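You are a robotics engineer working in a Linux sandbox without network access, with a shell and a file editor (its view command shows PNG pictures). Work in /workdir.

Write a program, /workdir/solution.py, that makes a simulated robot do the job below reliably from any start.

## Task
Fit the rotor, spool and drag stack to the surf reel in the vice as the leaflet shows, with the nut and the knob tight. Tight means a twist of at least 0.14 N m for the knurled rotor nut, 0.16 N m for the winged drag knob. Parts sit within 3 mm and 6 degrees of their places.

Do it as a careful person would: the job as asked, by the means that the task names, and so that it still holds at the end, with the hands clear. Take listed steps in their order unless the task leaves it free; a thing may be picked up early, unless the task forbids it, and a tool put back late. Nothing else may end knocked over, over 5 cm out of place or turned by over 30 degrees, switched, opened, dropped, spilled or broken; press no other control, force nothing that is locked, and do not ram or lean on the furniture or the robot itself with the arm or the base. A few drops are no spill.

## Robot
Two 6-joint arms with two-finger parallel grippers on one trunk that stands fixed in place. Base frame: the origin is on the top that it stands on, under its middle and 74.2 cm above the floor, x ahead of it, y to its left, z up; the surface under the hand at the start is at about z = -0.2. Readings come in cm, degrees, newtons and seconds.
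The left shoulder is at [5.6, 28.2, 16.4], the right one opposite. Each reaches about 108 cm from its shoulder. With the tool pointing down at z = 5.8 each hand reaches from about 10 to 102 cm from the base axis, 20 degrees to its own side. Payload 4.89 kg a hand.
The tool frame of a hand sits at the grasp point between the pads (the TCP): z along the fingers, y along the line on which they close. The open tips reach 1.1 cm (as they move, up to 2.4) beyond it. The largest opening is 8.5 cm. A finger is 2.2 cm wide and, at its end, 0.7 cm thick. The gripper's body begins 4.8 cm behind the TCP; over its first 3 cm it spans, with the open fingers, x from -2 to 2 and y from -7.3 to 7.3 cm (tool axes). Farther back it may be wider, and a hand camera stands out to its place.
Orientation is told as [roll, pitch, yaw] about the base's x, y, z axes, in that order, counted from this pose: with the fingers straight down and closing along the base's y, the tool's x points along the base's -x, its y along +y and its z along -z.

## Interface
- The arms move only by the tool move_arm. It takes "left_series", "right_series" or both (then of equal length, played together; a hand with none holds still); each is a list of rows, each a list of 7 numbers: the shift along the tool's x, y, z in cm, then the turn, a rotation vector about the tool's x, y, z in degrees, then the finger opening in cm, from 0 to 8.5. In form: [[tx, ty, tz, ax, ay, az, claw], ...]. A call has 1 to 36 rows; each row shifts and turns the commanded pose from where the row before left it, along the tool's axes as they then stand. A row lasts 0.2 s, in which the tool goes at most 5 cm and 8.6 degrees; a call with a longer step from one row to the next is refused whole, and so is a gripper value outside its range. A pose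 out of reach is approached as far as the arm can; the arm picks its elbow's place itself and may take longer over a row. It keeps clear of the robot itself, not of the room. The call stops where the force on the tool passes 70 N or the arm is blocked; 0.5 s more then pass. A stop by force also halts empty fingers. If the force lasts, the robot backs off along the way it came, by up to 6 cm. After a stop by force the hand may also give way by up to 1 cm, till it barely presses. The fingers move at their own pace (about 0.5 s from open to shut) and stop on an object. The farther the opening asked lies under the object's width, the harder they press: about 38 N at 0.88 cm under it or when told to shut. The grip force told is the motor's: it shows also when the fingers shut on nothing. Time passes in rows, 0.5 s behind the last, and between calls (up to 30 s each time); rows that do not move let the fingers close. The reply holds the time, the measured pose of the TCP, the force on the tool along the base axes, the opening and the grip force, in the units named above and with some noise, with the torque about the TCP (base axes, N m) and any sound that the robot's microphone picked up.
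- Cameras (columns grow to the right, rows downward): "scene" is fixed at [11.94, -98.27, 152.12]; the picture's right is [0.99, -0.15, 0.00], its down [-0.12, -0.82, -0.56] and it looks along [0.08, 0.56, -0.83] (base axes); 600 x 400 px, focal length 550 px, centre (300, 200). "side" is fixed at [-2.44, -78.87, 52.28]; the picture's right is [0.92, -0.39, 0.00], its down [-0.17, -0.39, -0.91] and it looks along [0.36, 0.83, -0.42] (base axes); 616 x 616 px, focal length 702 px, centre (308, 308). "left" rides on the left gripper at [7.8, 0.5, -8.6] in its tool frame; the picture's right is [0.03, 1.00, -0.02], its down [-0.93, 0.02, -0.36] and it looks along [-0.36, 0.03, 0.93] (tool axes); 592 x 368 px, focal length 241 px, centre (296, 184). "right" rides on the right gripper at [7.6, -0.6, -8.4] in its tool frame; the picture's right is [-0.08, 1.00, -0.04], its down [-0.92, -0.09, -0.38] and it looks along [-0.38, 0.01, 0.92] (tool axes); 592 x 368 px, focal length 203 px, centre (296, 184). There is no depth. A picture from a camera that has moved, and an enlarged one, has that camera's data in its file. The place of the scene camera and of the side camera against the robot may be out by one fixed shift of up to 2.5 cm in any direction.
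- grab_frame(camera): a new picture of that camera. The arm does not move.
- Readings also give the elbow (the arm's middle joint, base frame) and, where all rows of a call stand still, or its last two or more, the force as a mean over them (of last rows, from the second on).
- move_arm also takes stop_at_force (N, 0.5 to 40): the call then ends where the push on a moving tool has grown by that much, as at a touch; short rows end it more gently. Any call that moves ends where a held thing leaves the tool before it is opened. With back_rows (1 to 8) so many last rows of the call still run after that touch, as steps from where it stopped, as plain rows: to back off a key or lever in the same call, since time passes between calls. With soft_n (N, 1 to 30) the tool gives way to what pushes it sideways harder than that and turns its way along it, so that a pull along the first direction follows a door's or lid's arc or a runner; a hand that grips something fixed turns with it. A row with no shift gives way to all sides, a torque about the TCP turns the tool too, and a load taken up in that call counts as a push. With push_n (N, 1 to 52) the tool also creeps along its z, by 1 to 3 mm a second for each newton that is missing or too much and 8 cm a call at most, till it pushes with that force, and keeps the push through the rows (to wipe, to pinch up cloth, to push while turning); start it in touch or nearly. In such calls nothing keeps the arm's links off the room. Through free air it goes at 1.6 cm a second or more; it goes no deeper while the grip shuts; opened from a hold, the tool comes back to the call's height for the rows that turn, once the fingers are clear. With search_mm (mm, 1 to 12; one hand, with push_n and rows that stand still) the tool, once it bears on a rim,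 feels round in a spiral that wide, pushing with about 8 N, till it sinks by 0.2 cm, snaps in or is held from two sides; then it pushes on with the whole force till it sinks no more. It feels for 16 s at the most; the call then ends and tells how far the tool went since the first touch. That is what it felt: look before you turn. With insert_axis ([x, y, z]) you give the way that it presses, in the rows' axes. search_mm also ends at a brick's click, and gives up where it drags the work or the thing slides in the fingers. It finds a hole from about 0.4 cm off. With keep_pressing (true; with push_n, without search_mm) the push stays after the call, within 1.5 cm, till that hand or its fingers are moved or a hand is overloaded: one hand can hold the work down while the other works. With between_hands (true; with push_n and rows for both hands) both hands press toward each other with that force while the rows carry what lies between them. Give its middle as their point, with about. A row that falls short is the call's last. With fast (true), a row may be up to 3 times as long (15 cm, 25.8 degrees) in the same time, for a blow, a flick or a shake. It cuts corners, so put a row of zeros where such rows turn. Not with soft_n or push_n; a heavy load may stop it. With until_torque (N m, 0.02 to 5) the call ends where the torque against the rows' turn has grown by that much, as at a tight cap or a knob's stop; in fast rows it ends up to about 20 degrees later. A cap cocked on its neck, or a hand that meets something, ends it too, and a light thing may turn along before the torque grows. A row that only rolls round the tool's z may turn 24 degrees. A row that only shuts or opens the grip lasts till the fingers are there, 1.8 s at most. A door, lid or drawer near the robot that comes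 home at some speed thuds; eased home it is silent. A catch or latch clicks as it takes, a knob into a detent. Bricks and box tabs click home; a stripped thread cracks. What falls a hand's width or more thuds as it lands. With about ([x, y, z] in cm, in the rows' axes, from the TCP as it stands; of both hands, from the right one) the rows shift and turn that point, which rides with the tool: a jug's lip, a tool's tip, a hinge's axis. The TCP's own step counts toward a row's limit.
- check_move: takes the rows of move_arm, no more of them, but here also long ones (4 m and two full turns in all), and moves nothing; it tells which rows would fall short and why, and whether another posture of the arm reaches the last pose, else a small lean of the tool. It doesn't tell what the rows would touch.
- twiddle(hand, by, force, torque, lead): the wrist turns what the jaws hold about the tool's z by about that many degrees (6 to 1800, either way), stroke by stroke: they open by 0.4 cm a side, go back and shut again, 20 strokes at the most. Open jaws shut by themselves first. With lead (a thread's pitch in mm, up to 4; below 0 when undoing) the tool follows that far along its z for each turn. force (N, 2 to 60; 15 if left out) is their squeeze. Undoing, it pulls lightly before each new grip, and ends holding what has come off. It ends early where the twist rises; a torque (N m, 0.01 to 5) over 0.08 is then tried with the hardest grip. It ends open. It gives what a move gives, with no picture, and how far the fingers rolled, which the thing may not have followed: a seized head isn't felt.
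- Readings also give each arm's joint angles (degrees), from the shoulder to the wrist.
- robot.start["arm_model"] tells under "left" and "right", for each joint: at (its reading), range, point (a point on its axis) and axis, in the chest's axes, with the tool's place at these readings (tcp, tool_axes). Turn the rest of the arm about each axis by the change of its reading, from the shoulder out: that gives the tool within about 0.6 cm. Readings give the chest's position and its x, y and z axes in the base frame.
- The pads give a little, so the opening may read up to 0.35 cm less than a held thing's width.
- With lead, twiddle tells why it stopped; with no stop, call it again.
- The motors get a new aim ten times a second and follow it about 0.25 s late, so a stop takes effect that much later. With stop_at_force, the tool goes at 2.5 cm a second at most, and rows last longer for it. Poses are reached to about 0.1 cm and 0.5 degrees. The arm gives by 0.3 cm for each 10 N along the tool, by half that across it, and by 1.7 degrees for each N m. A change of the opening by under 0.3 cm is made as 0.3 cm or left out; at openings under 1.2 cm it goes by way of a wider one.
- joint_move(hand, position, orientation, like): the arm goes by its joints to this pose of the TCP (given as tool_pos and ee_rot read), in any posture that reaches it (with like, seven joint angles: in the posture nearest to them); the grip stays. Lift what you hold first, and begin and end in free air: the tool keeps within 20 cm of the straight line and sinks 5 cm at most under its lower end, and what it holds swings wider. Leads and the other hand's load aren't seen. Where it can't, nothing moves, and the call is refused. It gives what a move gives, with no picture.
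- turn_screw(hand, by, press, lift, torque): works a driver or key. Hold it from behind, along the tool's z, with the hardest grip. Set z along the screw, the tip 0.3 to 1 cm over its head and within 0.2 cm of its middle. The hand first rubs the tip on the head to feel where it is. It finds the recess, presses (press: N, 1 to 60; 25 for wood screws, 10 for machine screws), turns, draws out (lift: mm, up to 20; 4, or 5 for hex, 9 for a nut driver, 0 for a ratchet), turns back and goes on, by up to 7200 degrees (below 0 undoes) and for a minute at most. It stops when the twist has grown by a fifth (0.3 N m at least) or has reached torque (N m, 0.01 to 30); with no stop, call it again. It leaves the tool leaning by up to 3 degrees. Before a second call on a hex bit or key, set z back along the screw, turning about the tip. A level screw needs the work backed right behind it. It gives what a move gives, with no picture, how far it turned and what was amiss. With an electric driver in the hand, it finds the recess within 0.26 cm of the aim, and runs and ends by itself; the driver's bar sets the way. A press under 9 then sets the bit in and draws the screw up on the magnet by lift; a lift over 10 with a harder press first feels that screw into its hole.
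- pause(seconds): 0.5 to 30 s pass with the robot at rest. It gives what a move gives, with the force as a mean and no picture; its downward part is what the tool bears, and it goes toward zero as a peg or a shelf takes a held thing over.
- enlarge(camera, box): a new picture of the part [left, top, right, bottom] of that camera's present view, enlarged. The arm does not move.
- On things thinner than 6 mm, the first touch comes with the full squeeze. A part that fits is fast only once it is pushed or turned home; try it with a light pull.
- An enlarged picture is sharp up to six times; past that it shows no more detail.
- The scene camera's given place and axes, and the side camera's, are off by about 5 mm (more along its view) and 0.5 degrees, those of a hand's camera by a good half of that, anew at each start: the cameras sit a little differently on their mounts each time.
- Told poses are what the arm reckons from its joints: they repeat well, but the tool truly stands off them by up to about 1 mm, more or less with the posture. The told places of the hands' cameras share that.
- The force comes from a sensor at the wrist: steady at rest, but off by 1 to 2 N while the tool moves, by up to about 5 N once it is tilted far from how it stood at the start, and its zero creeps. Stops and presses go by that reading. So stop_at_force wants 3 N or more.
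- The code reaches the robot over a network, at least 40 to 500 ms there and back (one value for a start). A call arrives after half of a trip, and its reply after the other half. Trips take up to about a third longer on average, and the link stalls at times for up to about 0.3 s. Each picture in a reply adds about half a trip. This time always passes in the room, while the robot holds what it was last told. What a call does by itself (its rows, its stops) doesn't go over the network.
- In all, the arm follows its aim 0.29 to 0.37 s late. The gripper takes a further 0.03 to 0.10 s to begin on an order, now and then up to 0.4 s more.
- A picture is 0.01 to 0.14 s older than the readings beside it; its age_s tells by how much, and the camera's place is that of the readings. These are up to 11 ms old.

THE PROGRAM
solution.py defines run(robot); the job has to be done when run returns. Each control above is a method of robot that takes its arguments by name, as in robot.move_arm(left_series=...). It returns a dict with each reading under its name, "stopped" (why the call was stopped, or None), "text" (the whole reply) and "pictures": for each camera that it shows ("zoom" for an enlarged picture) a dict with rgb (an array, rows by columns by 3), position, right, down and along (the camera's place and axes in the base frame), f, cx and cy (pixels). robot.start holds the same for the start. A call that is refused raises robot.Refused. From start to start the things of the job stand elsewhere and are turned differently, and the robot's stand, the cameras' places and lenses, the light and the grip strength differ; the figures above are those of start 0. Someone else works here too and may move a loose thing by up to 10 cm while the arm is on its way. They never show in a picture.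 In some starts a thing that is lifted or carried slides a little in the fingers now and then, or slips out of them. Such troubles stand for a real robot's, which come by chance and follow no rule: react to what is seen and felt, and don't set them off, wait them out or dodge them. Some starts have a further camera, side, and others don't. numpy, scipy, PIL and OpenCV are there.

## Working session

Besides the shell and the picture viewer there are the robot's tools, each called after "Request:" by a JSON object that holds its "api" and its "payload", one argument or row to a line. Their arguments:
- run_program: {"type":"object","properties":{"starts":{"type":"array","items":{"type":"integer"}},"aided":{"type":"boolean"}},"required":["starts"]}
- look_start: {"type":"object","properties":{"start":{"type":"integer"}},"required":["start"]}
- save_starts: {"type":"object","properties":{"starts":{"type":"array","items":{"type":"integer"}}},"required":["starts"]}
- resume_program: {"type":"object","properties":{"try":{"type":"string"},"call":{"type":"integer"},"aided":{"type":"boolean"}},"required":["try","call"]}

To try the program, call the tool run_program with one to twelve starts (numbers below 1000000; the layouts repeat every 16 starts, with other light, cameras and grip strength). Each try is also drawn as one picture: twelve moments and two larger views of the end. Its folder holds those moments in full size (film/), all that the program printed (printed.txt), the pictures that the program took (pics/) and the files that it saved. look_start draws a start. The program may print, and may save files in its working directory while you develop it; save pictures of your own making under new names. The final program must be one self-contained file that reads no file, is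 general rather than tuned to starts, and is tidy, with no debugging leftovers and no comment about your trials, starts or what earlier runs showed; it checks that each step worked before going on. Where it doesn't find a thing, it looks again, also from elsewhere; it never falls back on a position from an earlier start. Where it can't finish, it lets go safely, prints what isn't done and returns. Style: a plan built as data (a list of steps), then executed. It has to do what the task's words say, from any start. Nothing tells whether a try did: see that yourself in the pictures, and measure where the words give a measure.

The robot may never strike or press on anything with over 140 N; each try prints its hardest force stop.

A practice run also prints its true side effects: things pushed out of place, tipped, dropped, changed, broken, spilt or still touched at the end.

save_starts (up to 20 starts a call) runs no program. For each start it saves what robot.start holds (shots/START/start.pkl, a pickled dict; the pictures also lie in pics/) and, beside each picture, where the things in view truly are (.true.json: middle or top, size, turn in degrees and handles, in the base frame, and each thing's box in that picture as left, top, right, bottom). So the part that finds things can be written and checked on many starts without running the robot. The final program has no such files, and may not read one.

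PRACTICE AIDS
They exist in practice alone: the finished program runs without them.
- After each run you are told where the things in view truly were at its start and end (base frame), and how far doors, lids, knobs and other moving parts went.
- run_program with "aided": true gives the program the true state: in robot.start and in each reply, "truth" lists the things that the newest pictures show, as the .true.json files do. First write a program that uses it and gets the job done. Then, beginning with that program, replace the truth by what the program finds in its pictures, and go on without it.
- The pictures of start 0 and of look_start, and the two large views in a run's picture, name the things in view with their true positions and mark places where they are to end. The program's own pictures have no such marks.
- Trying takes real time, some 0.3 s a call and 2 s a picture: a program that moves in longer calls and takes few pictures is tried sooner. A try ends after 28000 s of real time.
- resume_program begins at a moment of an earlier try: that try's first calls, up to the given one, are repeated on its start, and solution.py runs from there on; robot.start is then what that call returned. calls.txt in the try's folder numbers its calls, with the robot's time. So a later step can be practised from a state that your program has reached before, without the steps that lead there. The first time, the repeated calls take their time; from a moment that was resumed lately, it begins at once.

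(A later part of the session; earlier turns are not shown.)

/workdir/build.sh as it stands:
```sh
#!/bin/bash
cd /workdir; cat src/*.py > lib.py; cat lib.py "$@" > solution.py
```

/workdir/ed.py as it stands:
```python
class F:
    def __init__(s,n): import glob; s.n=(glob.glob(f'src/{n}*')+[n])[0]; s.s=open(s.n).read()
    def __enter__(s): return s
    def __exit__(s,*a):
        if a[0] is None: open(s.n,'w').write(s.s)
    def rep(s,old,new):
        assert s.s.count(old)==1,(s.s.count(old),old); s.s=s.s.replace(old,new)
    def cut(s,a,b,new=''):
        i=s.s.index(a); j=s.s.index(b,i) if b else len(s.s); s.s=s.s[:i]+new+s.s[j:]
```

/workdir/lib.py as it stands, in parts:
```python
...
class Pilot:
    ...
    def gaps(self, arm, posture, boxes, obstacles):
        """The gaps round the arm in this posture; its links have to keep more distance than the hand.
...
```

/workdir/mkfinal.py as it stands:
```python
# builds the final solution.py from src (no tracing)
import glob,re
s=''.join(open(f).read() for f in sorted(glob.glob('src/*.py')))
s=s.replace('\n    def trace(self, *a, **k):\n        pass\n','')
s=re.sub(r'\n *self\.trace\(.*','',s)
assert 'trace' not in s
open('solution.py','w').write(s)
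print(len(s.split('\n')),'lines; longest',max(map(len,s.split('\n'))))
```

```bash
cd /workdir && sed -n 340,700p src/g_job.py; cat src/h_plan.py
```

```text
        self.trace("held", part, now, [picture], support=support, colour=likeness(part, now, picture), d=place(inverse(arm.tool) @ now) - place(held), r=rotvec_of(inverse(arm.tool) @ now @ inverse(held)), _expected=pose)
        if support < 0.65:
            guesses = [pinch @ shift(Z * depth) @ turn([roll, pitch, 0]) @ inverse(pinch) @ pose
                       for depth in (-0.3, 0, 0.3, 0.6) for roll in (-3, 0, 3) for pitch in range(-24, 25, 8)]
            slid = locate(part, guesses, within(1.1, 0.1, 0.15, step=0.04) @ pinch[:3, :3].T, [picture],
                          near(pose, [0.2, 0.02, 0.1, 2, 4, 1], pinch))
            now, support = max((now, support), slid, key=lambda fit: fit[1])
            self.trace("slid", part, now, [picture], support=support, colour=likeness(part, now, picture), d=place(inverse(arm.tool) @ now) - place(held), r=rotvec_of(inverse(arm.tool) @ now @ inverse(held)))
        if support > 0.45:
            arm.load = part, inverse(arm.tool) @ now
        return np.max(norm(moved(arm.load[1], part.body) - moved(held, part.body)))

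    # -------- putting it on the shaft

    def on_shaft(self, arm, height, yaw=0.0):
        return self.tips[arm] @ shift(Z * height) @ turn(Z * yaw)

    def awkwardness(self, arm, tool, opening):
        """How cramped a pose at the shaft is, and how far the hand has to turn to take it."""
        obstacles = self.pilot.surroundings(arm, place(self.bench.reel))
        if arm.linkage.posture(tool, spare=5) is None:
            return np.inf
        room = self.pilot.room(arm, tool, hand_boxes(opening), obstacles)
        return crowding(room) + norm(rotvec_of(inverse(arm.tool) @ tool)) / 1500

    def roomiest_yaw(self, arm, yaws, height, local, opening):
        """The best of these turns about the shaft for a hand that comes down it, posed so, as far as this height."""
        return min(yaws, key=lambda yaw: sum(self.awkwardness(arm, self.on_shaft(arm, stop, yaw) @ local, opening)
                                             for stop in (3, height)))

    def sidelong_way(self, arm, step, local, opening):
        """For a hand that holds a part from the side: how awkward it is at best, at which turn, and how low the foot gets."""
        height = max(step.seat, -1 - carry(local, Z * finger_reach(opening))[2]) + 1.3
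        yaw = self.roomiest_yaw(arm, range(0, 360, 10), height, local, opening)

        def awkwardness(foot):
            return self.awkwardness(arm, self.on_shaft(arm, foot, yaw) @ local, opening)

        at_best = awkwardness(height)
        while height > step.seat and awkwardness(height - 0.3) < 3:
            height -= 0.3
        return at_best, yaw, height

    def foot_height(self, arm):
        return (inverse(self.tips[arm]) @ arm.tool @ arm.load[1])[2, 3]

    def has_entered(self, arm):
        """Whether the shaft is well inside the part's bore, or as far as it gets before the fingertips meet the stack."""
        fingertips = carry(arm.tool, corners_of(finger_boxes(arm.opening)[:2]))[..., 2].min()
        grounded = any(fingertips < bounds_of(shape)[2, 1] + 0.03 for shape in self.bench.fitted)
        return self.foot_height(arm) < (-0.13 if grounded else -0.3)

    def rise(self, arm):
        arm.glide(self.pilot.standoff(arm, arm.tool, Z, max(self.bench.reel[2, 3] + 6.5 - arm.tool[2, 3], 1)), 2)

    def thread(self, arm, step):
        """Lowers the part in the fingers over the shaft as far as the hand can go, and lets go of it."""
        part, held = arm.load
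        if angle_between(-Z, held[:3, 2]) > TILTS[-1] + 1:
            _, yaw, limit = self.sidelong_way(arm, step, inverse(held), arm.opening + FINGER_PLAY)
        else:
            yaws = range(0, 360, 15) if step.yaw is None else [step.yaw]
            yaw, limit = self.roomiest_yaw(arm, yaws, step.seat, inverse(held), arm.opening + FINGER_PLAY), -np.inf
        self.yaws[part] = yaw

        def tool_for(height):
            return self.on_shaft(arm, height, yaw) @ inverse(arm.load[1])

        self.pilot.travel(arm, tool_for(3))
        for _ in range(4):
            for _ in range(4):
                arm.glide(tool_for(1), 1)
                if self.check_load(arm) < 0.2:
                    break
            arm.settle(tool_for(0.5))
            fingertips = carry(inverse(arm.load[1]), Z * finger_reach(arm.opening))[2]
            lowest = max(step.seat - 0.15, DEEPEST - fingertips, limit)
            hit = arm.feel(tool_for(max(lowest, -0.8)), TOUCH, 0.15)
            self.trace("down", part, None, [], hit=hit, foot=self.foot_height(arm), F=arm.force)
            if not (entered := self.has_entered(arm)):
                arm.bear([arm.tool] * 2, 6, search_mm=3)
                self.trace("searched", part, None, [], foot=self.foot_height(arm), F=arm.force, text=arm.readings["stopped"])
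            elif not hit:
                arm.feel(tool_for(lowest), TOUCH, 0.4)
                self.trace("down", part, None, [], foot=self.foot_height(arm), F=arm.force)
            if entered or self.foot_height(arm) < -0.2:
                arm.release(arm.opening + FINGER_PLAY)
                self.rise(arm)
                return
        self.rise(arm)
        raise Trouble(f"the {part.name} does not go over the shaft")

    def press(self, arm, step, force):
        """Presses on a fitted part with the fingertips, astride the shaft. Returns by how much they stop too high."""
        opening, face = step.press.opening, step.press.face
        local = hand_down(Z * finger_reach(opening))
        expected = max(step.seat + face, step.press.deepest)
        yaws = range(0, 360, 30) if len(step.part.yaws) == 1 else self.yaws[step.part] + np.array([90, 270])
        yaw = self.roomiest_yaw(arm, yaws, expected, local, opening)

        def tool_for(height):
            return self.on_shaft(arm, max(height, step.press.deepest), yaw) @ local

        above = tool_for(max(expected, 0) + 2.5)
        self.pilot.travel(arm, above, opening)
        if not arm.feel(tool_for(expected + 0.5), TOUCH, 0.5) or force > TOUCH:
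            arm.feel(tool_for(expected - 0.5), force, 0.12)
        excess = arm.tool[2, 3] - tool_for(expected)[2, 3]
        self.trace("pressed", step.part, None, [], excess=excess, F=arm.force)
        arm.glide(above, 2.5)
        return excess

    def set_down(self, arm, tool):
        """Lowers the part in the fingers towards this pose of the tool until it rests, and lets go without a nudge."""
        self.pilot.travel(arm, self.pilot.standoff(arm, shift(Z) @ tool, -tool[:3, 2], 5))
        if not arm.feel(shift(Z) @ tool, TOUCH, 0.45):
            arm.feel(tool, TOUCH)
        for _ in range(2):
            arm.release(arm.opening + FINGER_PLAY / 2)
        arm.glide(shift(Z * 0.2) @ arm.tool @ shift(-Z * 1.5), 0.5)
        self.back_out(arm)

    def put_back(self, arm, pose, tool):
        """Sets the part in the fingers down where it was taken from."""
        self.set_down(arm, shift(place(pose) - place(tool @ arm.load[1])) @ tool)

    def turn_over(self, arm, grasp):
        """Lays a toppled part down in the open, as much nearer to upright as the grasp allows. Returns the spot."""
        laid = grasp.local @ turn(Y * grasp.swing)
        bounds = bounds_of(moved(laid @ arm.load[1], arm.load[0].body))
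        laid = shift(-np.r_[bounds[:2].mean(1), bounds[2, 0] + 0.1]) @ laid
        obstacles, boxes = self.pilot.surroundings(arm), hand_boxes(grasp.opening + FINGER_PLAY)
        next_hold = hand_down(place(laid), heading((laid @ arm.load[1])[:3, 2]))

        def demerit(spot, room):
            apart = gap_between(moved(shift(spot), balls(Z * 6, 6)), obstacles)
            return norm(spot - place(self.bench.reel)) / 30 + self.bother(arm, spot) - min(room, 7) / 3 - apart / 4

        def cramp(tool):
            return sum(crowding(self.pilot.room(arm, tool @ shift(-Z * off), boxes, obstacles, low=True) - 2) for off in (0, 8))

        spots = sorted(self.bench.open_spots(), key=lambda open_spot: demerit(*open_spot))[:40]
        stands = [(demerit(spot, room), shift(spot) @ turn(Z * yaw)) for spot, room in spots for yaw in range(0, 360, 30)]
        costs = [cost + cramp(stand @ laid) + min(cramp(stand @ next_hold), 6) + min(cramp(stand @ next_hold @ turn(Y * 50)), 2)
                 for cost, stand in stands]
        if min(costs, default=np.inf) > HOPELESS / 2:
            raise Trouble("there is no open place on the bench")
        stand = stands[np.argmin(costs)][1]
        self.trace("laying", arm.load[0], stand, [], cost=min(costs), cramp=cramp(stand @ laid), at=place(stand))
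        self.set_down(arm, stand @ laid)
        return place(stand)

    def sees_seated(self, arm, step):
        """Whether the camera shows the part on its seat, from where the hand is or else from two more sides."""
        part, pictures = step.part, []
        seat = self.on_shaft(arm, step.seat, self.yaws[part])
        while len(pictures) < 3:
            pictures.append(self.pilot.close_up(arm, part.middle(seat), part.radius, pictures) if pictures
                            else arm.look_at(part.middle(seat), part.radius + 1.5))
            pose, support = refine(part, seat, pictures[-1:], near(seat, [0.02] * 3 + [0.5] * 3, seat))
            self.trace("seated", part, pose, pictures[-1:], support=support, colour=likeness(part, pose, pictures[-1]))
            if support > 0.5 and likeness(part, pose, pictures[-1]) > 0.42:
                return True
        return False

    def is_home(self, arm, step):
        """Whether the part is on its seat. Where the fingertips reach it, they press it home and feel its height."""
        within_reach = step.seat + step.press.face > step.press.deepest
        if not within_reach and self.sees_seated(arm, step):
            return True
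        for force in (10, 20, 35):
            excess = self.press(arm, step, force)
            if excess < 0.22:
                return (within_reach and excess > -0.25) or self.sees_seated(arm, step)
        raise Trouble(f"the {step.part.name} sticks {excess:.1f} cm above its seat")

    def align(self, arm, step):
        """Turns a fitted part about the shaft until it stands as the leaflet shows. Tells whether it had to."""
        part, seat = step.part, self.on_shaft(arm, step.seat, step.yaw)
        for attempt in range(5):
            pictures = self.pilot.close_ups(arm, part.middle(seat), part.radius)
            pose, _ = refine(part, best_turn(part, seat, range(360), pictures), pictures)
            error = heading((inverse(seat) @ pose)[:3, 0])
            self.trace("aligned", part, pose, pictures, error=error)
            if abs(error) < 3:
                return attempt > 0
            turns = [seat @ turn(Z * yaw) for yaw in np.linspace(error, 0, int(abs(error) / 3) + 2)]
            hold = min((grip.tool(yaw, 0, 0) for grip in part.grips for yaw in grip.yaws),
                       key=lambda hold: sum(self.awkwardness(arm, stop @ hold, 2) for stop in [*turns[::8], seat]))
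            apart = part.grips[0].width + FINGER_PLAY
            self.pilot.travel(arm, self.pilot.standoff(arm, turns[0] @ hold, Z, 5), apart)
            if not arm.feel(turns[0] @ hold, TOUCH, 0.4):
                arm.grip(0)
                arm.play([pose @ hold for pose in turns[1:]], stop_at_force=12)
                self.trace("turned", part, None, [], F=arm.force, M=arm.moment, w=arm.opening, stopped=arm.readings["stopped"])
                arm.grip(apart)
            self.rise(arm)
        raise Trouble(f"the {part.name} stays turned by {error:.0f} degrees")

    def bring(self, step, found, failed):
        """One try at getting a part that was found onto the shaft. Tells whether it left the fingers near the shaft."""
        part, pose, grasp, lifted = found.part, found.pose, None, False
        try:
            grasp, pose = self.choose_grasp(step, found, failed)
            failed.append(pose @ grasp.local)
            self.approach(part, pose, grasp)
            if isinstance(grasp.grip, Dab):
                self.bench.expect(step.part, self.drag_clear(grasp.arm, part, pose))
                return False
            self.take(step.part, pose @ part.stance, grasp)
            lifted = True
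            self.lift(grasp.arm, pose)
            if grasp.swing is not None:
                self.bench.expect(step.part, self.turn_over(grasp.arm, grasp))
                return False
            self.thread(grasp.arm, step)
            return True
        except Lost as loss:
            print(f"Looking again: {loss}.")
            if lifted:
                failed.pop()
        except Trouble as trouble:
            print(f"Trying again: {trouble}.")
            if lifted and grasp.arm.load:
                self.put_back(grasp.arm, pose @ part.stance, pose @ grasp.local)
                lifted = False
            if not lifted:
                self.bench.expect(step.part, place(pose))
        return lifted and norm(place(grasp.arm.tool) - place(self.bench.reel)) < 11

    def fit(self, step):
        part, failed, last_seen = step.part, [], place(self.bench.reel)
        guises, found = [part, *TOPPLED.get(part, [])], self.find(part, [part], last_seen)
        for attempt in range(ATTEMPTS):
            if attempt or not found:
                found = self.find(part, guises, last_seen) or self.find(part, guises, last_seen)
            if not found:
                raise Trouble(f"the {part.name} is nowhere to be seen")
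            at_the_shaft = self.bring(step, found, failed)
            arm = self.pilot.arm
            last_seen = carry(arm.tool, Z * 2)
            if at_the_shaft and self.is_home(arm, step):
                if step.yaw is not None:
                    self.align(arm, step)
                self.bench.mount(part, self.on_shaft(arm, step.seat, self.yaws[part]))
                return
            self.look_down(last_seen)
        raise Trouble(f"the {part.name} could not be brought to the shaft")

    # -------- screwing it down

    def wring(self, arm, enough):
        """Grips the part and turns it on in small steps. Returns the greatest twist that it has withstood."""
        arm.rest()
        idle, greatest = arm.moment[2], 0.0
        arm.grip(0)
        for _ in range(12):
            arm.play([arm.tool @ turn(Z * 3.5)])
            at_once = arm.moment[2]
            arm.rest()
            greatest = max(greatest, (at_once + arm.moment[2]) / 2 - idle)
            self.trace("twist", None, None, [], M=(at_once + arm.moment[2]) / 2 - idle, w=arm.opening)
            if greatest >= enough:
                break
        return greatest

    def screw_down(self, arm, step, height):
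        """Screws a part down from this height in half turns, then wrings it until it bears well over the twist asked for."""
        part, grip = step.part, step.part.grips[0]
        apart, twists = 2 * part.radius + FINGER_PLAY, []
        tools = [self.on_shaft(arm, height, self.yaws[part]) @ grip.tool(yaw, 0, 0) for yaw in grip.yaws]
        tool = min((tool for tool in tools if arm.linkage.posture(tool) is not None),
                   key=lambda tool: abs(arm.linkage.posture(tool)[5] + 50))
        self.pilot.travel(arm, self.pilot.standoff(arm, tool, Z, 3), apart)
        if arm.feel(tool, TOUCH, 0.5):
            raise Trouble(f"the fingers do not get round the {part.name}")
        for _ in range(30):
            arm.settle(tool)
            if not twists:
                arm.grip(0)
                stroke = 90 - arm.posture[5]
                resisted = arm.play(arm.roll(stroke), until_torque=0.12, push_n=3)
                self.trace("stroke", part, None, [], stopped=bool(resisted), M=arm.moment[2], F=arm.force, w=arm.opening)
                arm.grip(apart)
                height = max(height - THREAD_PITCH * stroke / 360, step.seat)
            if twists or resisted:
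                twist = self.wring(arm, 1.6 * step.twist)
                arm.grip(apart)
                if twist > step.twist:
                    twists.append(twist)
                if twist >= 1.6 * step.twist or sum(twist > 1.15 * step.twist for twist in twists) == 3:
                    break
            arm.follow(arm.roll(-180 if arm.posture[5] > 30 else 0))
            tool = self.on_shaft(arm, height) @ grip.tool(heading(-(inverse(self.tips[arm]) @ arm.tool)[:3, 0]), 0, 0)
        else:
            raise Trouble(f"the {part.name} does not get tight")
        self.yaws[part] = heading(-(inverse(self.tips[arm]) @ arm.tool)[:3, 0])
        self.rise(arm)
        excess = self.press(arm, step, TOUCH)
        if excess > 0.25:
            raise Trouble(f"the {part.name} is fast {excess:.1f} cm above its seat")

    def tighten(self, step):
        """Tightens a part. If it has dragged along the one under it, that is set right and the twist is tried again."""
        for height in (step.seat + THREAD_LENGTH, step.seat, step.seat, step.seat):
            self.screw_down(self.pilot.arm, step, height)
            if step.over is None or not self.align(self.pilot.arm, step.over):
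                return
        raise Trouble(f"the {step.part.name} keeps turning the {step.over.part.name}")

    # -------- leaving

    def let_go(self):
        """Frees the working hand wherever it is. What it holds is first lowered until it rests on something."""
        arm = self.pilot.arm
        if arm.load:
            arm.feel(shift(Z * (self.bench.height - arm.tool[2, 3])) @ arm.tool, TOUCH, 0.45)
        arm.release(arm.opening + FINGER_PLAY)
        self.back_out(arm)

    def withdraw(self):
        for arm in self.pilot.arms:
            self.pilot.park(arm)

    def trace(self, *a, **k):
        pass


# ---------------------------------------------------------------- the plan

THREAD_PITCH = 0.1
THREAD_LENGTH = 0.62


@dataclass(frozen=True)
class Do:
    what: str
    skill: object

    def __str__(self):
        return self.what

    def execute(self, job):
        self.skill(job)


@dataclass(frozen=True)
class Press:
    """How a part is pressed home: the fingers' opening, the height of the face they meet, how far down they get."""
    opening: float
    face: float
    deepest: float = DEEPEST


@dataclass(frozen=True)
class Fit:
    """Put a part on the shaft. Its foot ends at the height seat, counted from the shaft's tip."""
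    part: Part
    seat: float
    press: Press
    yaw: float = None   # its turn against the reel, if that matters

    def __str__(self):
        return f"fit the {self.part.name}"

    def execute(self, job):
        job.fit(self)


@dataclass(frozen=True)
class Tighten:
    """Screw a part down to its seat, with at least this twist (N m)."""
    part: Part
    seat: float
    press: Press
    twist: float
    over: Fit = None   # the step that fitted the part under it, if that one has to keep its turn

    def __str__(self):
        return f"tighten the {self.part.name}"

    def execute(self, job):
        job.tighten(self)


INTO_THE_SPOOL = Press(1.1, 0.15, deepest=-1.4)
FIT_ROTOR = Fit(ROTOR, -7.33, Press(1.7, 2.15), yaw=0)
PLAN = [
    Do("survey the bench", Job.survey),
    Do("measure the reel", Job.measure_reel),
    Do("take stock of the parts", Job.take_stock),
    Fit(BEARING, -7.98, Press(1.5, 0.8)),
    Fit(CLUTCH, -7.15, Press(1.7, 1.2)),
    Fit(HOOD, -7.6, Press(1.7, 1.85)),
    FIT_ROTOR,
    Fit(NUT, -4.53, Press(1.4, 1.35)),
    Tighten(NUT, -5.15, Press(1.4, 1.35), twist=0.14, over=FIT_ROTOR),
    Fit(CLICK, -3.78, Press(1.2, 0.75)),
    Fit(SPOOL, -5.15, Press(4.0, 4.35)),
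    Fit(CARBON, -2.58, INTO_THE_SPOOL),
    Fit(STEEL, -2.43, INTO_THE_SPOOL),
    Fit(CARBON, -2.28, INTO_THE_SPOOL),
    Fit(BRONZE, -2.13, INTO_THE_SPOOL),
    Fit(CARBON, -1.98, INTO_THE_SPOOL),
    Fit(PLATE, -1.8, Press(1.2, 0.6)),
    Fit(KNOB, -0.55, Press(1.4, 2.3)),
    Tighten(KNOB, -1.17, Press(1.4, 2.3), twist=0.16),
    Do("take the hands away", Job.withdraw),
]


def run(robot):
    job = Job(robot, [step.part for step in PLAN if isinstance(step, Fit)])
    for index, step in enumerate(PLAN):
        try:
            step.execute(job)
        except Exception as trouble:   # whatever has gone wrong, the hands have to let go and leave
            print(f"Could not {step}: {trouble}.")
            print("Not done: " + "; ".join(map(str, PLAN[index:])) + ".")
            for way_out in (job.let_go, job.withdraw):
                with contextlib.suppress(Trouble):
                    way_out()
            return
        print(f"Done: {step}.")
```

```bash
cd /workdir && ls runs/041_start2014 runs/041_start2014/film; tail -30 runs/041_start2014/printed.txt; tail -60 runs/041_start2014/calls.txt | cut -c1-250; ls runs/041_start2014/pics | tail
```

```text
runs/041_start2014:
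calls.txt
film
film.png
pics
printed.txt
solution.py

runs/041_start2014/film:
00_0s.png
01_56s.png
02_123s.png
03_197s.png
04_309s.png
05_483s.png
06_664s.png
07_865s.png
08_1073s.png
09_1346s.png
10_1689s.png
11_2095s.png
Done: fit the pinion bearing.
Done: fit the roller clutch.
Done: fit the clutch hood.
Done: fit the surf reel rotor.
Done: fit the knurled rotor nut.
Done: tighten the knurled rotor nut.
Done: fit the click wheel.
Done: fit the surf reel spool.
Done: fit the carbon drag disc.
Done: fit the steel drag disc.
Done: fit the carbon drag disc.
Done: fit the bronze drag disc.
Done: fit the carbon drag disc.
Done: fit the pressure plate.
Trying again: the hand met something on its way to the winged drag knob.
Trying again: the hand met something on its way to the winged drag knob.
Trying again: the hand met something on its way to the winged drag knob.
Trying again: the hand met something on its way to the winged drag knob.
Trying again: the hand met something on its way to the winged drag knob.
Trying again: the hand met something on its way to the winged drag knob.
Trying again: the hand met something on its way to the winged drag knob.
Trying again: the hand met something on its way to the winged drag knob.
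Trying again: the hand met something on its way to the winged drag knob.
Trying again: the hand met something on its way to the winged drag knob.
Trying again: the hand met something on its way to the winged drag knob.
Trying again: the hand met something on its way to the winged drag knob.
Trying again: the hand met something on its way to the winged drag knob.
Trying again: the hand met something on its way to the winged drag knob.
Could not fit the winged drag knob: the winged drag knob could not be brought to the shaft.
Not done: fit the winged drag knob; tighten the winged drag knob; take the hands away.
634 1760.3 s enlarge
635 1763.1 s move_arm
636 1763.4 s enlarge
637 1765.9 s move_arm
638 1766.3 s enlarge
639 1802.8 s move_arm
640 1808.9 s move_arm
641 1809.3 s enlarge
642 1813.1 s move_arm
643 1813.5 s enlarge
644 1836.1 s move_arm
645 1841.6 s move_arm
646 1843.8 s move_arm
647 1852.3 s move_arm
648 1852.7 s grab_frame
649 1853.2 s enlarge
650 1856.6 s move_arm
651 1857.0 s enlarge
652 1860.8 s move_arm
653 1861.2 s enlarge
654 1897.1 s move_arm
655 1903.2 s move_arm
656 1903.6 s enlarge
657 1907.5 s move_arm
658 1907.8 s enlarge
659 1926.3 s move_arm
660 1930.2 s move_arm
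661 1932.0 s move_arm
662 1936.7 s move_arm
663 1937.0 s grab_frame
664 1937.6 s enlarge
665 1940.3 s move_arm
666 1940.7 s enlarge
667 1943.2 s move_arm
668 1943.5 s enlarge
669 1980.3 s move_arm
670 1983.5 s move_arm
671 1985.1 s move_arm
672 1994.0 s move_arm
673 1996.0 s move_arm
674 1996.4 s grab_frame
675 1996.9 s enlarge
676 1999.7 s move_arm
677 2000.0 s enlarge
678 2002.5 s move_arm
679 2002.8 s enlarge
680 2039.4 s move_arm
681 2045.5 s move_arm
682 2045.8 s enlarge
683 2049.7 s move_arm
684 2050.1 s enlarge
685 2069.8 s move_arm
686 2075.2 s move_arm
687 2077.2 s move_arm
688 2085.7 s move_arm
689 2086.1 s grab_frame
690 2086.6 s enlarge
691 2088.3 s move_arm
692 2089.9 s move_arm
693 2095.0 s move_arm
744_zoom.json
744_zoom.png
748_zoom.json
748_zoom.png
750_zoom.json
750_zoom.png
755_left.json
755_left.png
756_zoom.json
756_zoom.png
```

View /workdir/runs/041_start2014/film.png

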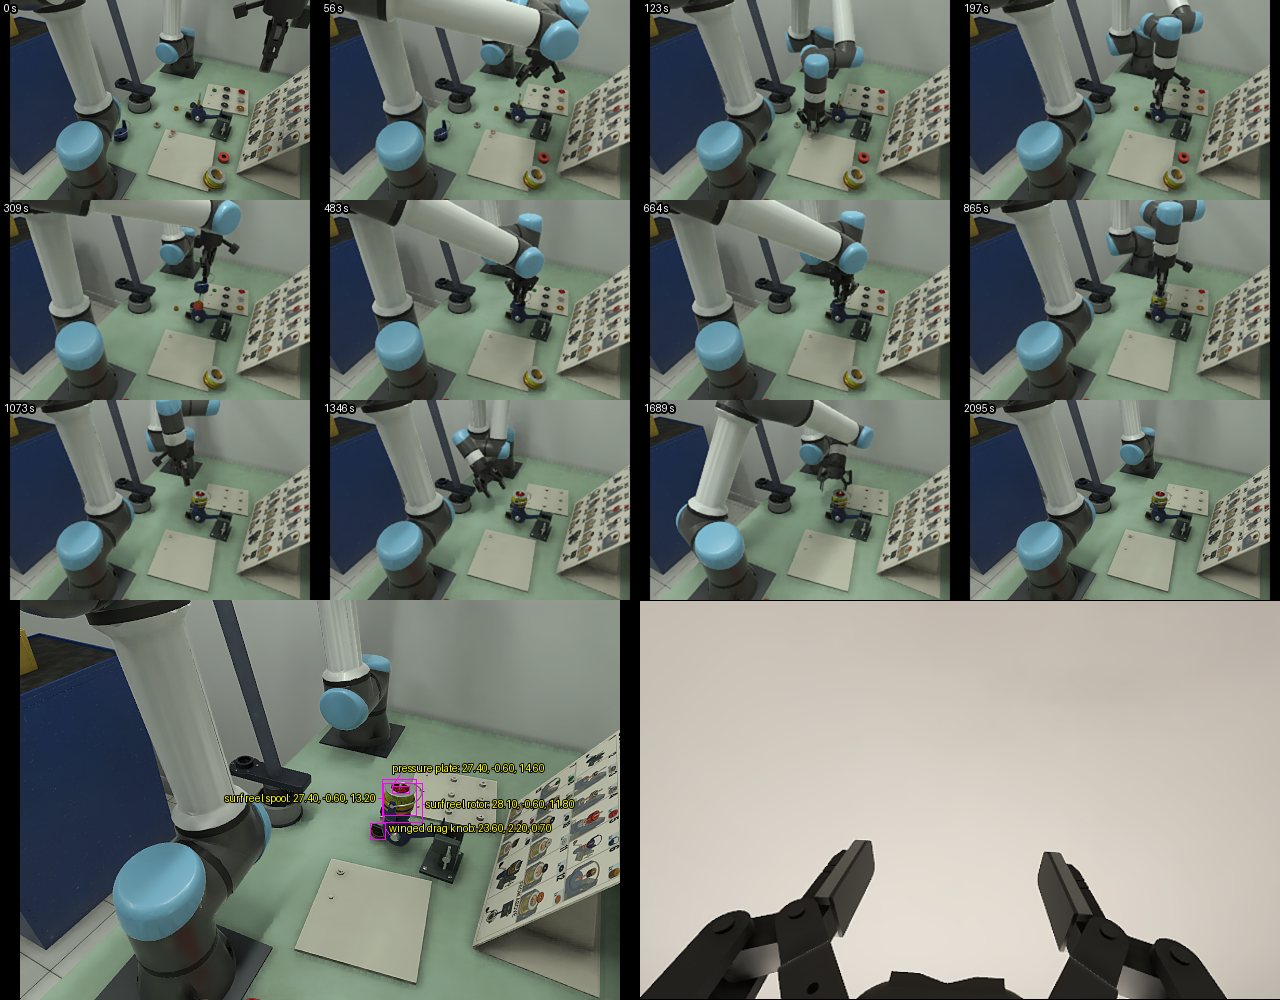

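```bash
cd /workdir && grep -n "class Dab" -B45 -A25 src/b2_parts.py; grep -n "Dab" src/*.py; sed -n 1,5p runs/041_start2014/calls.txt; grep -n "def hand_boxes" -B22 -A16 src/b1_shapes.py
```

```text
108-
109-
110-@dataclass(frozen=True)
111-class Belt:
112-    """A stretch of one colour round a part's side."""
113-    outer: float
114-    low: float
115-    high: float
116-    colour: Colour
117-
118-    def seen_from(self, eye):
119-        points = np.concatenate([ring(self.outer, height).points for height in np.linspace(self.low, self.high, 5)[1:-1]])
120-        return points[unit(points[:, :2]) @ unit(eye[:2]) > 0.5]
121-
122-
123-@dataclass(frozen=True)
124-class Grip:
125-    """A way to hold a part: its width there, the heights between which the fingertips end, the hand's turns."""
126-    width: float
127-    low: float
128-    high: float = np.inf
129-    yaws: tuple = tuple(range(0, 360, 10))
130-    aside: tuple = (0, 0)
131-    demerit: float = 0.0
132-    floor: float = -0.47   # how low the corners of slanting pads may come
133-    ahead: float = 0.5     # how far towards those corners the hold may be
134-
135-    def tool(self, yaw, tilt, floor):
136-        """The tool's pose in the part's frame, or None if the fingertips cannot get low enough above this floor."""
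137-        ahead = np.clip(tilt / 40, -self.ahead, self.ahead)
138-        height = max(self.low, max(floor, self.floor) + (1.1 - abs(ahead)) * abs(np.sin(np.radians(tilt))))
139-        if height > self.high:
140-            return None
141-        return hand_down([*self.aside, height], yaw) @ turn(Y * tilt) @ shift([ahead, 0, -finger_reach(self.width)])
142-
143-
144-class Pinch(Grip):
145-    """A hold on a thin part that lies flat, where only the low corners of slanting pads get down beside it."""
146-
147-    def tool(self, yaw, tilt, floor):
148-        if not 30 <= abs(tilt) <= 40:
149-            return None
150-        return hand_down(Z * self.low, yaw) @ turn(Y * tilt) @ shift([np.sign(tilt), 0, -finger_reach(self.width)])
151-
152-
153:class Dab(Grip):
154-    """Shut fingertips set on top of a part, to drag it out of a place where they cannot get round it."""
155-
156-    def tool(self, yaw, tilt, floor):
157-        return hand_down([*self.aside, self.low], yaw) @ turn(Y * tilt) @ shift([np.sign(tilt), 0, -finger_reach(0)])
158-
159-
160-@dataclass(frozen=True, eq=False)
161-class Part:
162-    name: str
163-    radius: float
164-    height: float
165-    edges: tuple
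166-    bands: tuple = ()
167-    grips: tuple = ()
168-    shape: np.ndarray = None
169-    yaws: tuple = (0,)           # the turns about its bore in which it looks different
170-    telltales: tuple = ()        # further bands on it or round it, which tell it from things of like look
171-    recognised_at: float = .56   # how well outline and colours together have to match
172-    stance: np.ndarray = field(default_factory=lambda: np.eye(4))   # the frame of edges and bands in this one
173-    swing: float = 90            # by how much it has to be turned to come to rest nearer to upright
174-
175-    @property
176-    def toppled(self):
177-        return tilt_of(self.stance) > 0
178-
src/b2_parts.py:153:class Dab(Grip):
src/b2_parts.py:209:        return tuple(Dab(0, self.height + .35, aside=aside, demerit=3.3) for aside in asides)
src/g_job.py:208:            plays = [0] if isinstance(grip, Dab) else [FINGER_PLAY, FINGER_PLAY / 2]
src/g_job.py:546:            if isinstance(grasp.grip, Dab):
1 4.3 s move_arm
2 6.3 s move_arm
3 6.7 s grab_frame
4 7.2 s enlarge
5 9.7 s move_arm
50-    outside = np.abs(local[:, None, :3] - boxes.mean(2)) - np.ptp(boxes, axis=2) / 2
51-    return np.min(norm(np.maximum(outside, 0)) + np.minimum(outside.max(2), 0) - local[:, 3:], axis=1)
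52-
53-
54-def finger_reach(opening):
55-    """How far the fingertips stand beyond the TCP; they swing forward on an arc as they shut."""
56-    return np.sqrt(5.71 ** 2 - ((opening - 1.27) / 2) ** 2) - 3.27
57-
58-
59-def finger_boxes(opening):
60-    """Boxes round the fingers and their links in the tool's frame, the two pads first."""
61-    pad, tip = opening / 2, finger_reach(opening)
62-    one = np.array([[(-1.1, 1.1), (pad, pad + 0.7), (tip - 3.8, tip)],
63-                    [(-0.9, 0.9), (pad, pad + 1.4), (tip - 4.2, tip - 0.7)],
64-                    [(-1.9, 1.9), (pad, pad + 3.2), (tip - 6.5, tip - 4.2)],
65-                    [(-2.0, 2.0), (0, 4.8 + 0.6 * pad), (tip - 7.8, tip - 6.5)],
66-                    [(-2.0, 2.0), (0, 6.2 + 0.26 * pad), (-9.5, tip - 7.8)]])
67-    other = one.copy()
68-    other[:, 1] = -one[:, 1, ::-1]
69-    return np.stack([one, other], 1).reshape(-1, 3, 2)
70-
71-
72:def hand_boxes(opening):
73-    """Boxes round the whole hand: the fingers, the body, and the camera with its bracket."""
74-    body, camera = [(-3.8, 3.8), (-3.8, 3.8), (-16, -8)], [(-5.5, 10.7), (-2.2, 2.2), (-14, -7.6)]
75-    return np.concatenate([finger_boxes(opening), [body, camera]])
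76-
77-
```

```bash
cd /workdir && cat > solution.py <<'EOF'
def run(robot):
    s = robot.start
    print({k: s[k] for k in s if 'grip_width' in k or k in ('stopped',) or 'tool_pos' in k or 'ee_rot' in k or k.endswith('_force')})
EOF
```

```text
(no output)
```

Request:
{"api": "resume_program", "payload": {
  "try": "041_start2014",
  "call": 645
}}

```text
start 2014: the program ran to its end; ended at 1842 s after 0 calls; force stops 0; side effects: none; picture: runs/042_start2014/film.png
truly, at the start (base frame, cm): pinion bearing middle [20.5, -10.2, 0.8], turned 25.0 degrees; roller clutch middle [12.9, -8.7, 0.4], turned 22.0 degrees; clutch hood middle [41.5, -14.5, 0.5], turned 12.0 degrees; surf reel rotor middle [2.9, -19.7, 2.5], turned -83.0 degrees; click wheel middle [29.1, 25.1, 0.8], turned 25.0 degrees; surf reel spool middle [40.3, -25.0, 2.4], turned 132.0 degrees; carbon drag disc middle [36.1, 14.8, 1.3], turned -71.0 degrees; steel drag disc middle [42.3, 22.2, 1.3], turned -74.0 degrees; carbon drag disc middle [35.4, 21.5, 1.3], turned -81.0 degrees; bronze drag disc middle [43.0, 15.5, 1.3], turned -93.0 degrees; carbon drag disc middle [34.7, 28.2, 1.3], turned 99.0 degrees; pressure plate middle [41.8, 28.8, 1.5], turned -70.0 degrees; knurled rotor nut middle [16.4, 4.7, 0.3], turned 176.0 degrees; winged drag knob middle [23.6, 2.2, 0.7], turned 171.0 degrees; leaflet middle [57.4, 1.7, 12.8], turned -93.0 degrees; white parts board middle [35.7, 21.5, 0.6], turned -85.0 degrees
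truly, at the end (base frame, cm): pinion bearing middle [27.3, -0.6, 8.6], turned 20.0 degrees; roller clutch middle [27.3, -0.6, 9.8], turned 29.0 degrees; clutch hood middle [27.3, -0.6, 9.5], turned 1.0 degrees; surf reel rotor middle [28.1, -0.6, 11.8], turned -94.0 degrees; click wheel middle [27.4, -0.6, 12.8], turned 8.0 degrees; surf reel spool middle [27.4, -0.6, 13.2], turned 69.0 degrees; carbon drag disc middle [27.4, -0.6, 14.3], turned -86.0 degrees; steel drag disc middle [27.4, -0.6, 13.8], turned -112.0 degrees; carbon drag disc middle [27.4, -0.6, 13.9], turned -156.0 degrees; bronze drag disc middle [27.4, -0.6, 14.1], turned -79.0 degrees; carbon drag disc middle [27.4, -0.6, 13.6], turned 51.0 degrees; pressure plate middle [27.4, -0.6, 14.6], turned -32.0 degrees; knurled rotor nut middle [27.3, -0.6, 11.7], turned -119.0 degrees; winged drag knob middle [23.6, 2.2, 0.7], turned 171.0 degrees; white parts board middle [28.4, -19.3, 0.4], turned -84.0 degrees; white parts board middle [35.8, 21.5, 0.6], turned -85.0 degrees
{'stopped': "stopped in row 22 (left hand): the force on the tool changed by as much as was asked; the commanded pose now lies on the row's line, as far along as the tool got", 'left_tool_pos': [21.81, 2.37, 5.17], 'left_ee_rot': [-0.3, 50.2, 160.6], 'left_force': [1.7, -0.4, -1.2], 'left_grip_width': 8.48, 'left_grasp_force': 0.1, 'right_tool_pos': [43.8, -28.86, 97.75], 'right_ee_rot': [0.6, -80.2, -0.8], 'right_force': [-2.0, -2.0, 2.8], 'right_grip_width': 8.52, 'right_grasp_force': 0.0}
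```

```bash
cd /workdir && python - <<'EOF'
from ed import F
with F('f') as f:
    f.rep("if opening and self.gaps(","if opening is not None and self.gaps(")
    f.rep("if opening and arm.claw != opening:","if opening not in (None, arm.claw):")
EOF
./build.sh; python mkfinal.py
for s in 2001 2009 2003; do echo == $s; cat runs/041_start$s/printed.txt | head -14; done; sed -n 30,110p runs/041_start2001/calls.txt | tr '\n' ';'
```

```text
2121 lines; longest 128
== 2001
Done: survey the bench.
Done: measure the reel.
Done: take stock of the parts.
Done: fit the pinion bearing.
Looking again: a part slipped out of the fingers.
Done: fit the roller clutch.
Done: fit the clutch hood.
Done: fit the surf reel rotor.
Done: fit the knurled rotor nut.
Done: tighten the knurled rotor nut.
Done: fit the click wheel.
Done: fit the surf reel spool.
Done: fit the carbon drag disc.
Done: fit the steel drag disc.
== 2009
Done: survey the bench.
Done: measure the reel.
Done: take stock of the parts.
Done: fit the pinion bearing.
Trying again: the hand met something on its way to the roller clutch.
Trying again: the hand met something on its way to the roller clutch.
Trying again: the fingers met something beside the roller clutch.
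Trying again: the left hand did not get there: it fell short.
Done: fit the roller clutch.
Looking again: a part slipped out of the fingers.
Looking again: a part slipped out of the fingers.
Done: fit the clutch hood.
Done: fit the surf reel rotor.
Done: fit the knurled rotor nut.
== 2003
Done: survey the bench.
Done: measure the reel.
Done: take stock of the parts.
Looking again: a part slipped out of the fingers.
Done: fit the pinion bearing.
Done: fit the roller clutch.
Done: fit the clutch hood.
Done: fit the surf reel rotor.
Done: fit the knurled rotor nut.
Done: tighten the knurled rotor nut.
Done: fit the click wheel.
Done: fit the surf reel spool.
Done: fit the carbon drag disc.
Done: fit the steel drag disc.
30 36.9 s enlarge;31 39.7 s move_arm;32 39.8 s enlarge;33 42.5 s move_arm;34 42.5 s enlarge;35 45.4 s move_arm;36 45.5 s enlarge;37 47.5 s move_arm;38 47.6 s enlarge;39 54.7 s move_arm;40 60.6 s move_arm;41 60.6 s enlarge;42 62.7 s move_arm;43 62.8 s enlarge;44 65.6 s move_arm;45 65.7 s enlarge;46 68.4 s move_arm;47 68.5 s enlarge;48 71.3 s move_arm;49 71.4 s enlarge;50 73.5 s move_arm;51 73.5 s enlarge;52 86.7 s move_arm;53 91.8 s move_arm;54 91.9 s grab_frame;55 92.0 s enlarge;56 96.1 s move_arm;57 96.2 s enlarge;58 99.9 s move_arm;59 100.0 s enlarge;60 110.2 s move_arm;61 112.0 s move_arm;62 115.2 s move_arm;63 116.3 s move_arm;64 117.5 s move_arm;65 118.7 s move_arm;66 118.7 s enlarge;67 120.6 s move_arm;68 122.0 s move_arm;69 123.1 s move_arm;70 124.8 s move_arm;71 128.1 s move_arm;72 129.5 s move_arm;73 129.5 s enlarge;74 130.8 s move_arm;75 132.0 s move_arm;76 133.1 s move_arm;77 135.9 s move_arm;78 139.9 s move_arm;79 141.3 s move_arm;80 143.5 s move_arm;81 143.6 s enlarge;82 147.6 s move_arm;83 147.7 s enlarge;84 152.0 s move_arm;85 152.1 s enlarge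;86 156.1 s move_arm;87 159.2 s move_arm;88 160.4 s move_arm;89 161.6 s move_arm;90 162.8 s move_arm;91 162.8 s enlarge;92 165.1 s move_arm;93 166.5 s move_arm;94 167.6 s move_arm;95 169.2 s move_arm;96 171.7 s move_arm;97 171.8 s grab_frame;98 171.9 s enlarge;99 174.2 s move_arm;100 174.3 s grab_frame;101 174.4 s enlarge;102 177.3 s move_arm;103 177.4 s enlarge;104 181.3 s move_arm;105 181.4 s enlarge;106 193.7 s move_arm;107 196.9 s move_arm;108 198.1 s move_arm;109 199.2 s move_arm;110 200.4 s move_arm;
```

View /workdir/runs/041_start2001/film.png

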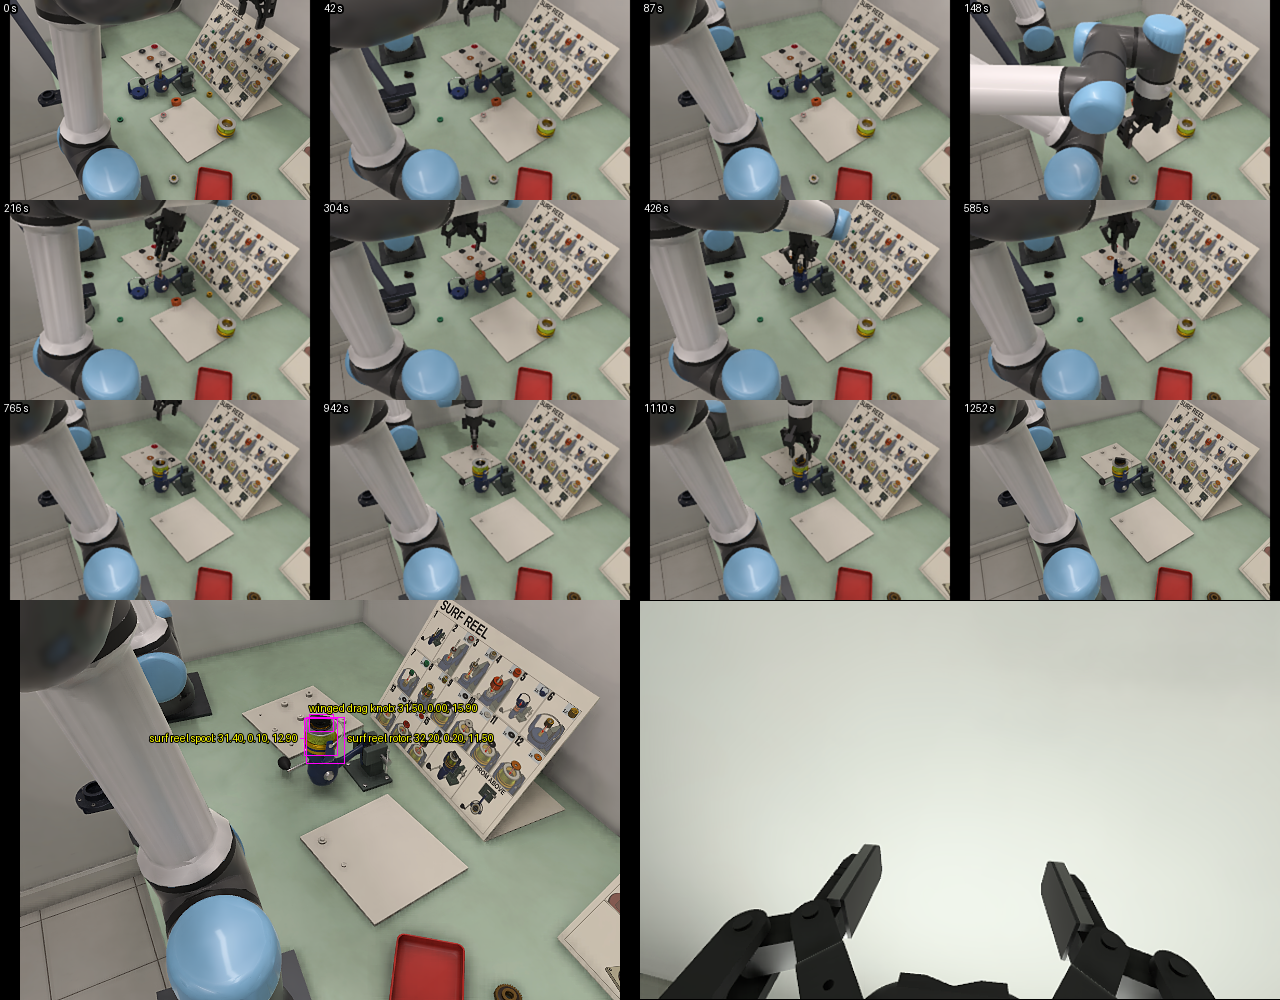

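```bash
cd /workdir && ./build.sh x_trace.py && cat x_trace.py | head -70; cat t35.py; cat ov.sh
```

```text
# ---- development tracing
import pickle, time, traceback
LOG = []; np.set_printoptions(suppress=True, linewidth=200)
def _trace(self, tag, part, pose, pictures, **values):
    rd = self.pilot.arm.readings
    truth = [t for t in rd.get("truth", []) if part is not None and t["name"] == part.name] if pictures else []
    if pose is not None and truth:
        truth = [min(truth, key=lambda t: norm(place(pose) - t["centre"]))]
    if tag in ("twist", "stroke"):
        values["true"] = [(t["yaw"], t["foot_top_z"][0]) for t in rd.get("truth", []) if ("nut" in t["name"] or "knob" in t["name"]) and t["centre"][2] > 10]
    if tag == "gripped": values["g"] = rd[self.pilot.arm.side + "_grasp_force"]
    f = lambda v: np.round(v, 2) if isinstance(v, (float, np.ndarray, np.floating)) else v
    print(f"  [{len(LOG)} c{CALLS[0]} t{rd['clock']:.0f}] {tag}", *(f"{k}={f(v)}" for k, v in values.items() if k[0] != "_"),
          *([f"at {place(pose).round(2)} tilt {tilt_of(pose):.1f} yaw {heading(pose[:3, 0]):.1f}"] if pose is not None and pictures and tag != "grasp" else []),
          *([f"TRUE {t['centre'][:2]} {t['foot_top_z'][0]} tilt {t['tilt']} yaw {t['yaw']}" for t in truth] if tag != "grasp" else []), flush=True)
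    LOG.append(dict(tag=tag, part=part and part.name, pose=pose, values=values, truth=truth, pictures=[_pack(p) for p in pictures]))
def _pack(p):
    return {k: getattr(p, k) for k in ("tool", "opening", "rgb", "size", "f", "centre", "told")} | {"corr": p.camera.correction, "mask": np.packbits(p.unhidden)}
Job.trace = _trace
CALLS = [0]; MOVES = []; SEEN = []
_call = Arm.call
def _counted(self, control, **arguments):
    CALLS[0] += 1
    reply = _call(self, control, **arguments)
    for line in reply["text"].split("\n"):
        if any(w in line for w in ("sound", "heard", "thud", "out of reach", "search")): print("     NOTE", CALLS[0], line[:170])
    MOVES.append((CALLS[0], self.side, control, {k: v for k, v in arguments.items() if "series" not in k}, self.tool, reply["text"]))
    for t in reply.get("truth", []): SEEN.append((CALLS[0], t)) if control in ("enlarge", "grab_frame") or reply.get("stopped") else 0
    if reply.get("stopped") and not any(k in arguments for k in ("stop_at_force", "until_torque")): print("     STOP", CALLS[0], reply["stopped"][:70], place(self.tool))
    return reply
Arm.call = _counted
_init = Job.__init__
JOBS = []
def _new(self, *a):
    _init(self, *a); JOBS.append(self)
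Job.__init__ = _new
_run = run
def run(robot):
    t = time.time()
    try:
        _run(robot)
    except Exception:
        traceback.print_exc(file=__import__("sys").stdout)
    finally:
        j = JOBS[0]
        pickle.dump(dict(log=LOG, moves=MOVES, seen=SEEN, reel=j.bench.reel, height=j.bench.height, tips={a.side: v for a, v in j.tips.items()}, walls=j.bench.walls,
                         survey=[_pack(p) for p in j.bench.pictures], start=robot.start), open("log.pkl", "wb"))
        print(f"real {time.time() - t:.0f} s, cpu {time.process_time():.0f} s" + "\n" * 1 + " " * 4000)
import pickle,glob,sys,re,collections
for f in sorted(sum([glob.glob(f'runs/{r}*/log.pkl') for r in sys.argv[1:]],[])):
    L=pickle.load(open(f,'rb'));C=collections.defaultdict(list)
    for m in L['moves']:
        for l in m[5].split('\n'):
            if not l.startswith(('left_','right_','clock','chest','stops so','left joints','right joints','stopped in','hardest')) and m[2] not in('enlarge','grab_frame'):
                C[re.sub(r'[-\d.]+','#',l)[:70]].append(m[0])
    print(f[5:18],*[f'\n   {k} {v[:3]} x{len(v)}' for k,v in C.items() if not re.search(r'mean|Mean|pushed|push |went|crept',k)])
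#!/bin/bash
# overview of a run: ./ov.sh 023
for d in runs/$1_*; do echo "== ${d#runs/} $(grep -c '^Done' $d/printed.txt)/20"; grep -E "^(Trying|Looking|Could|[A-Za-z]*Error)|NOTE|STOP" $d/printed.txt | grep -v "it sank" | tr -s ' ' | cut -c1-150 | uniq -c | sed 's/^ *1 //'; done
```

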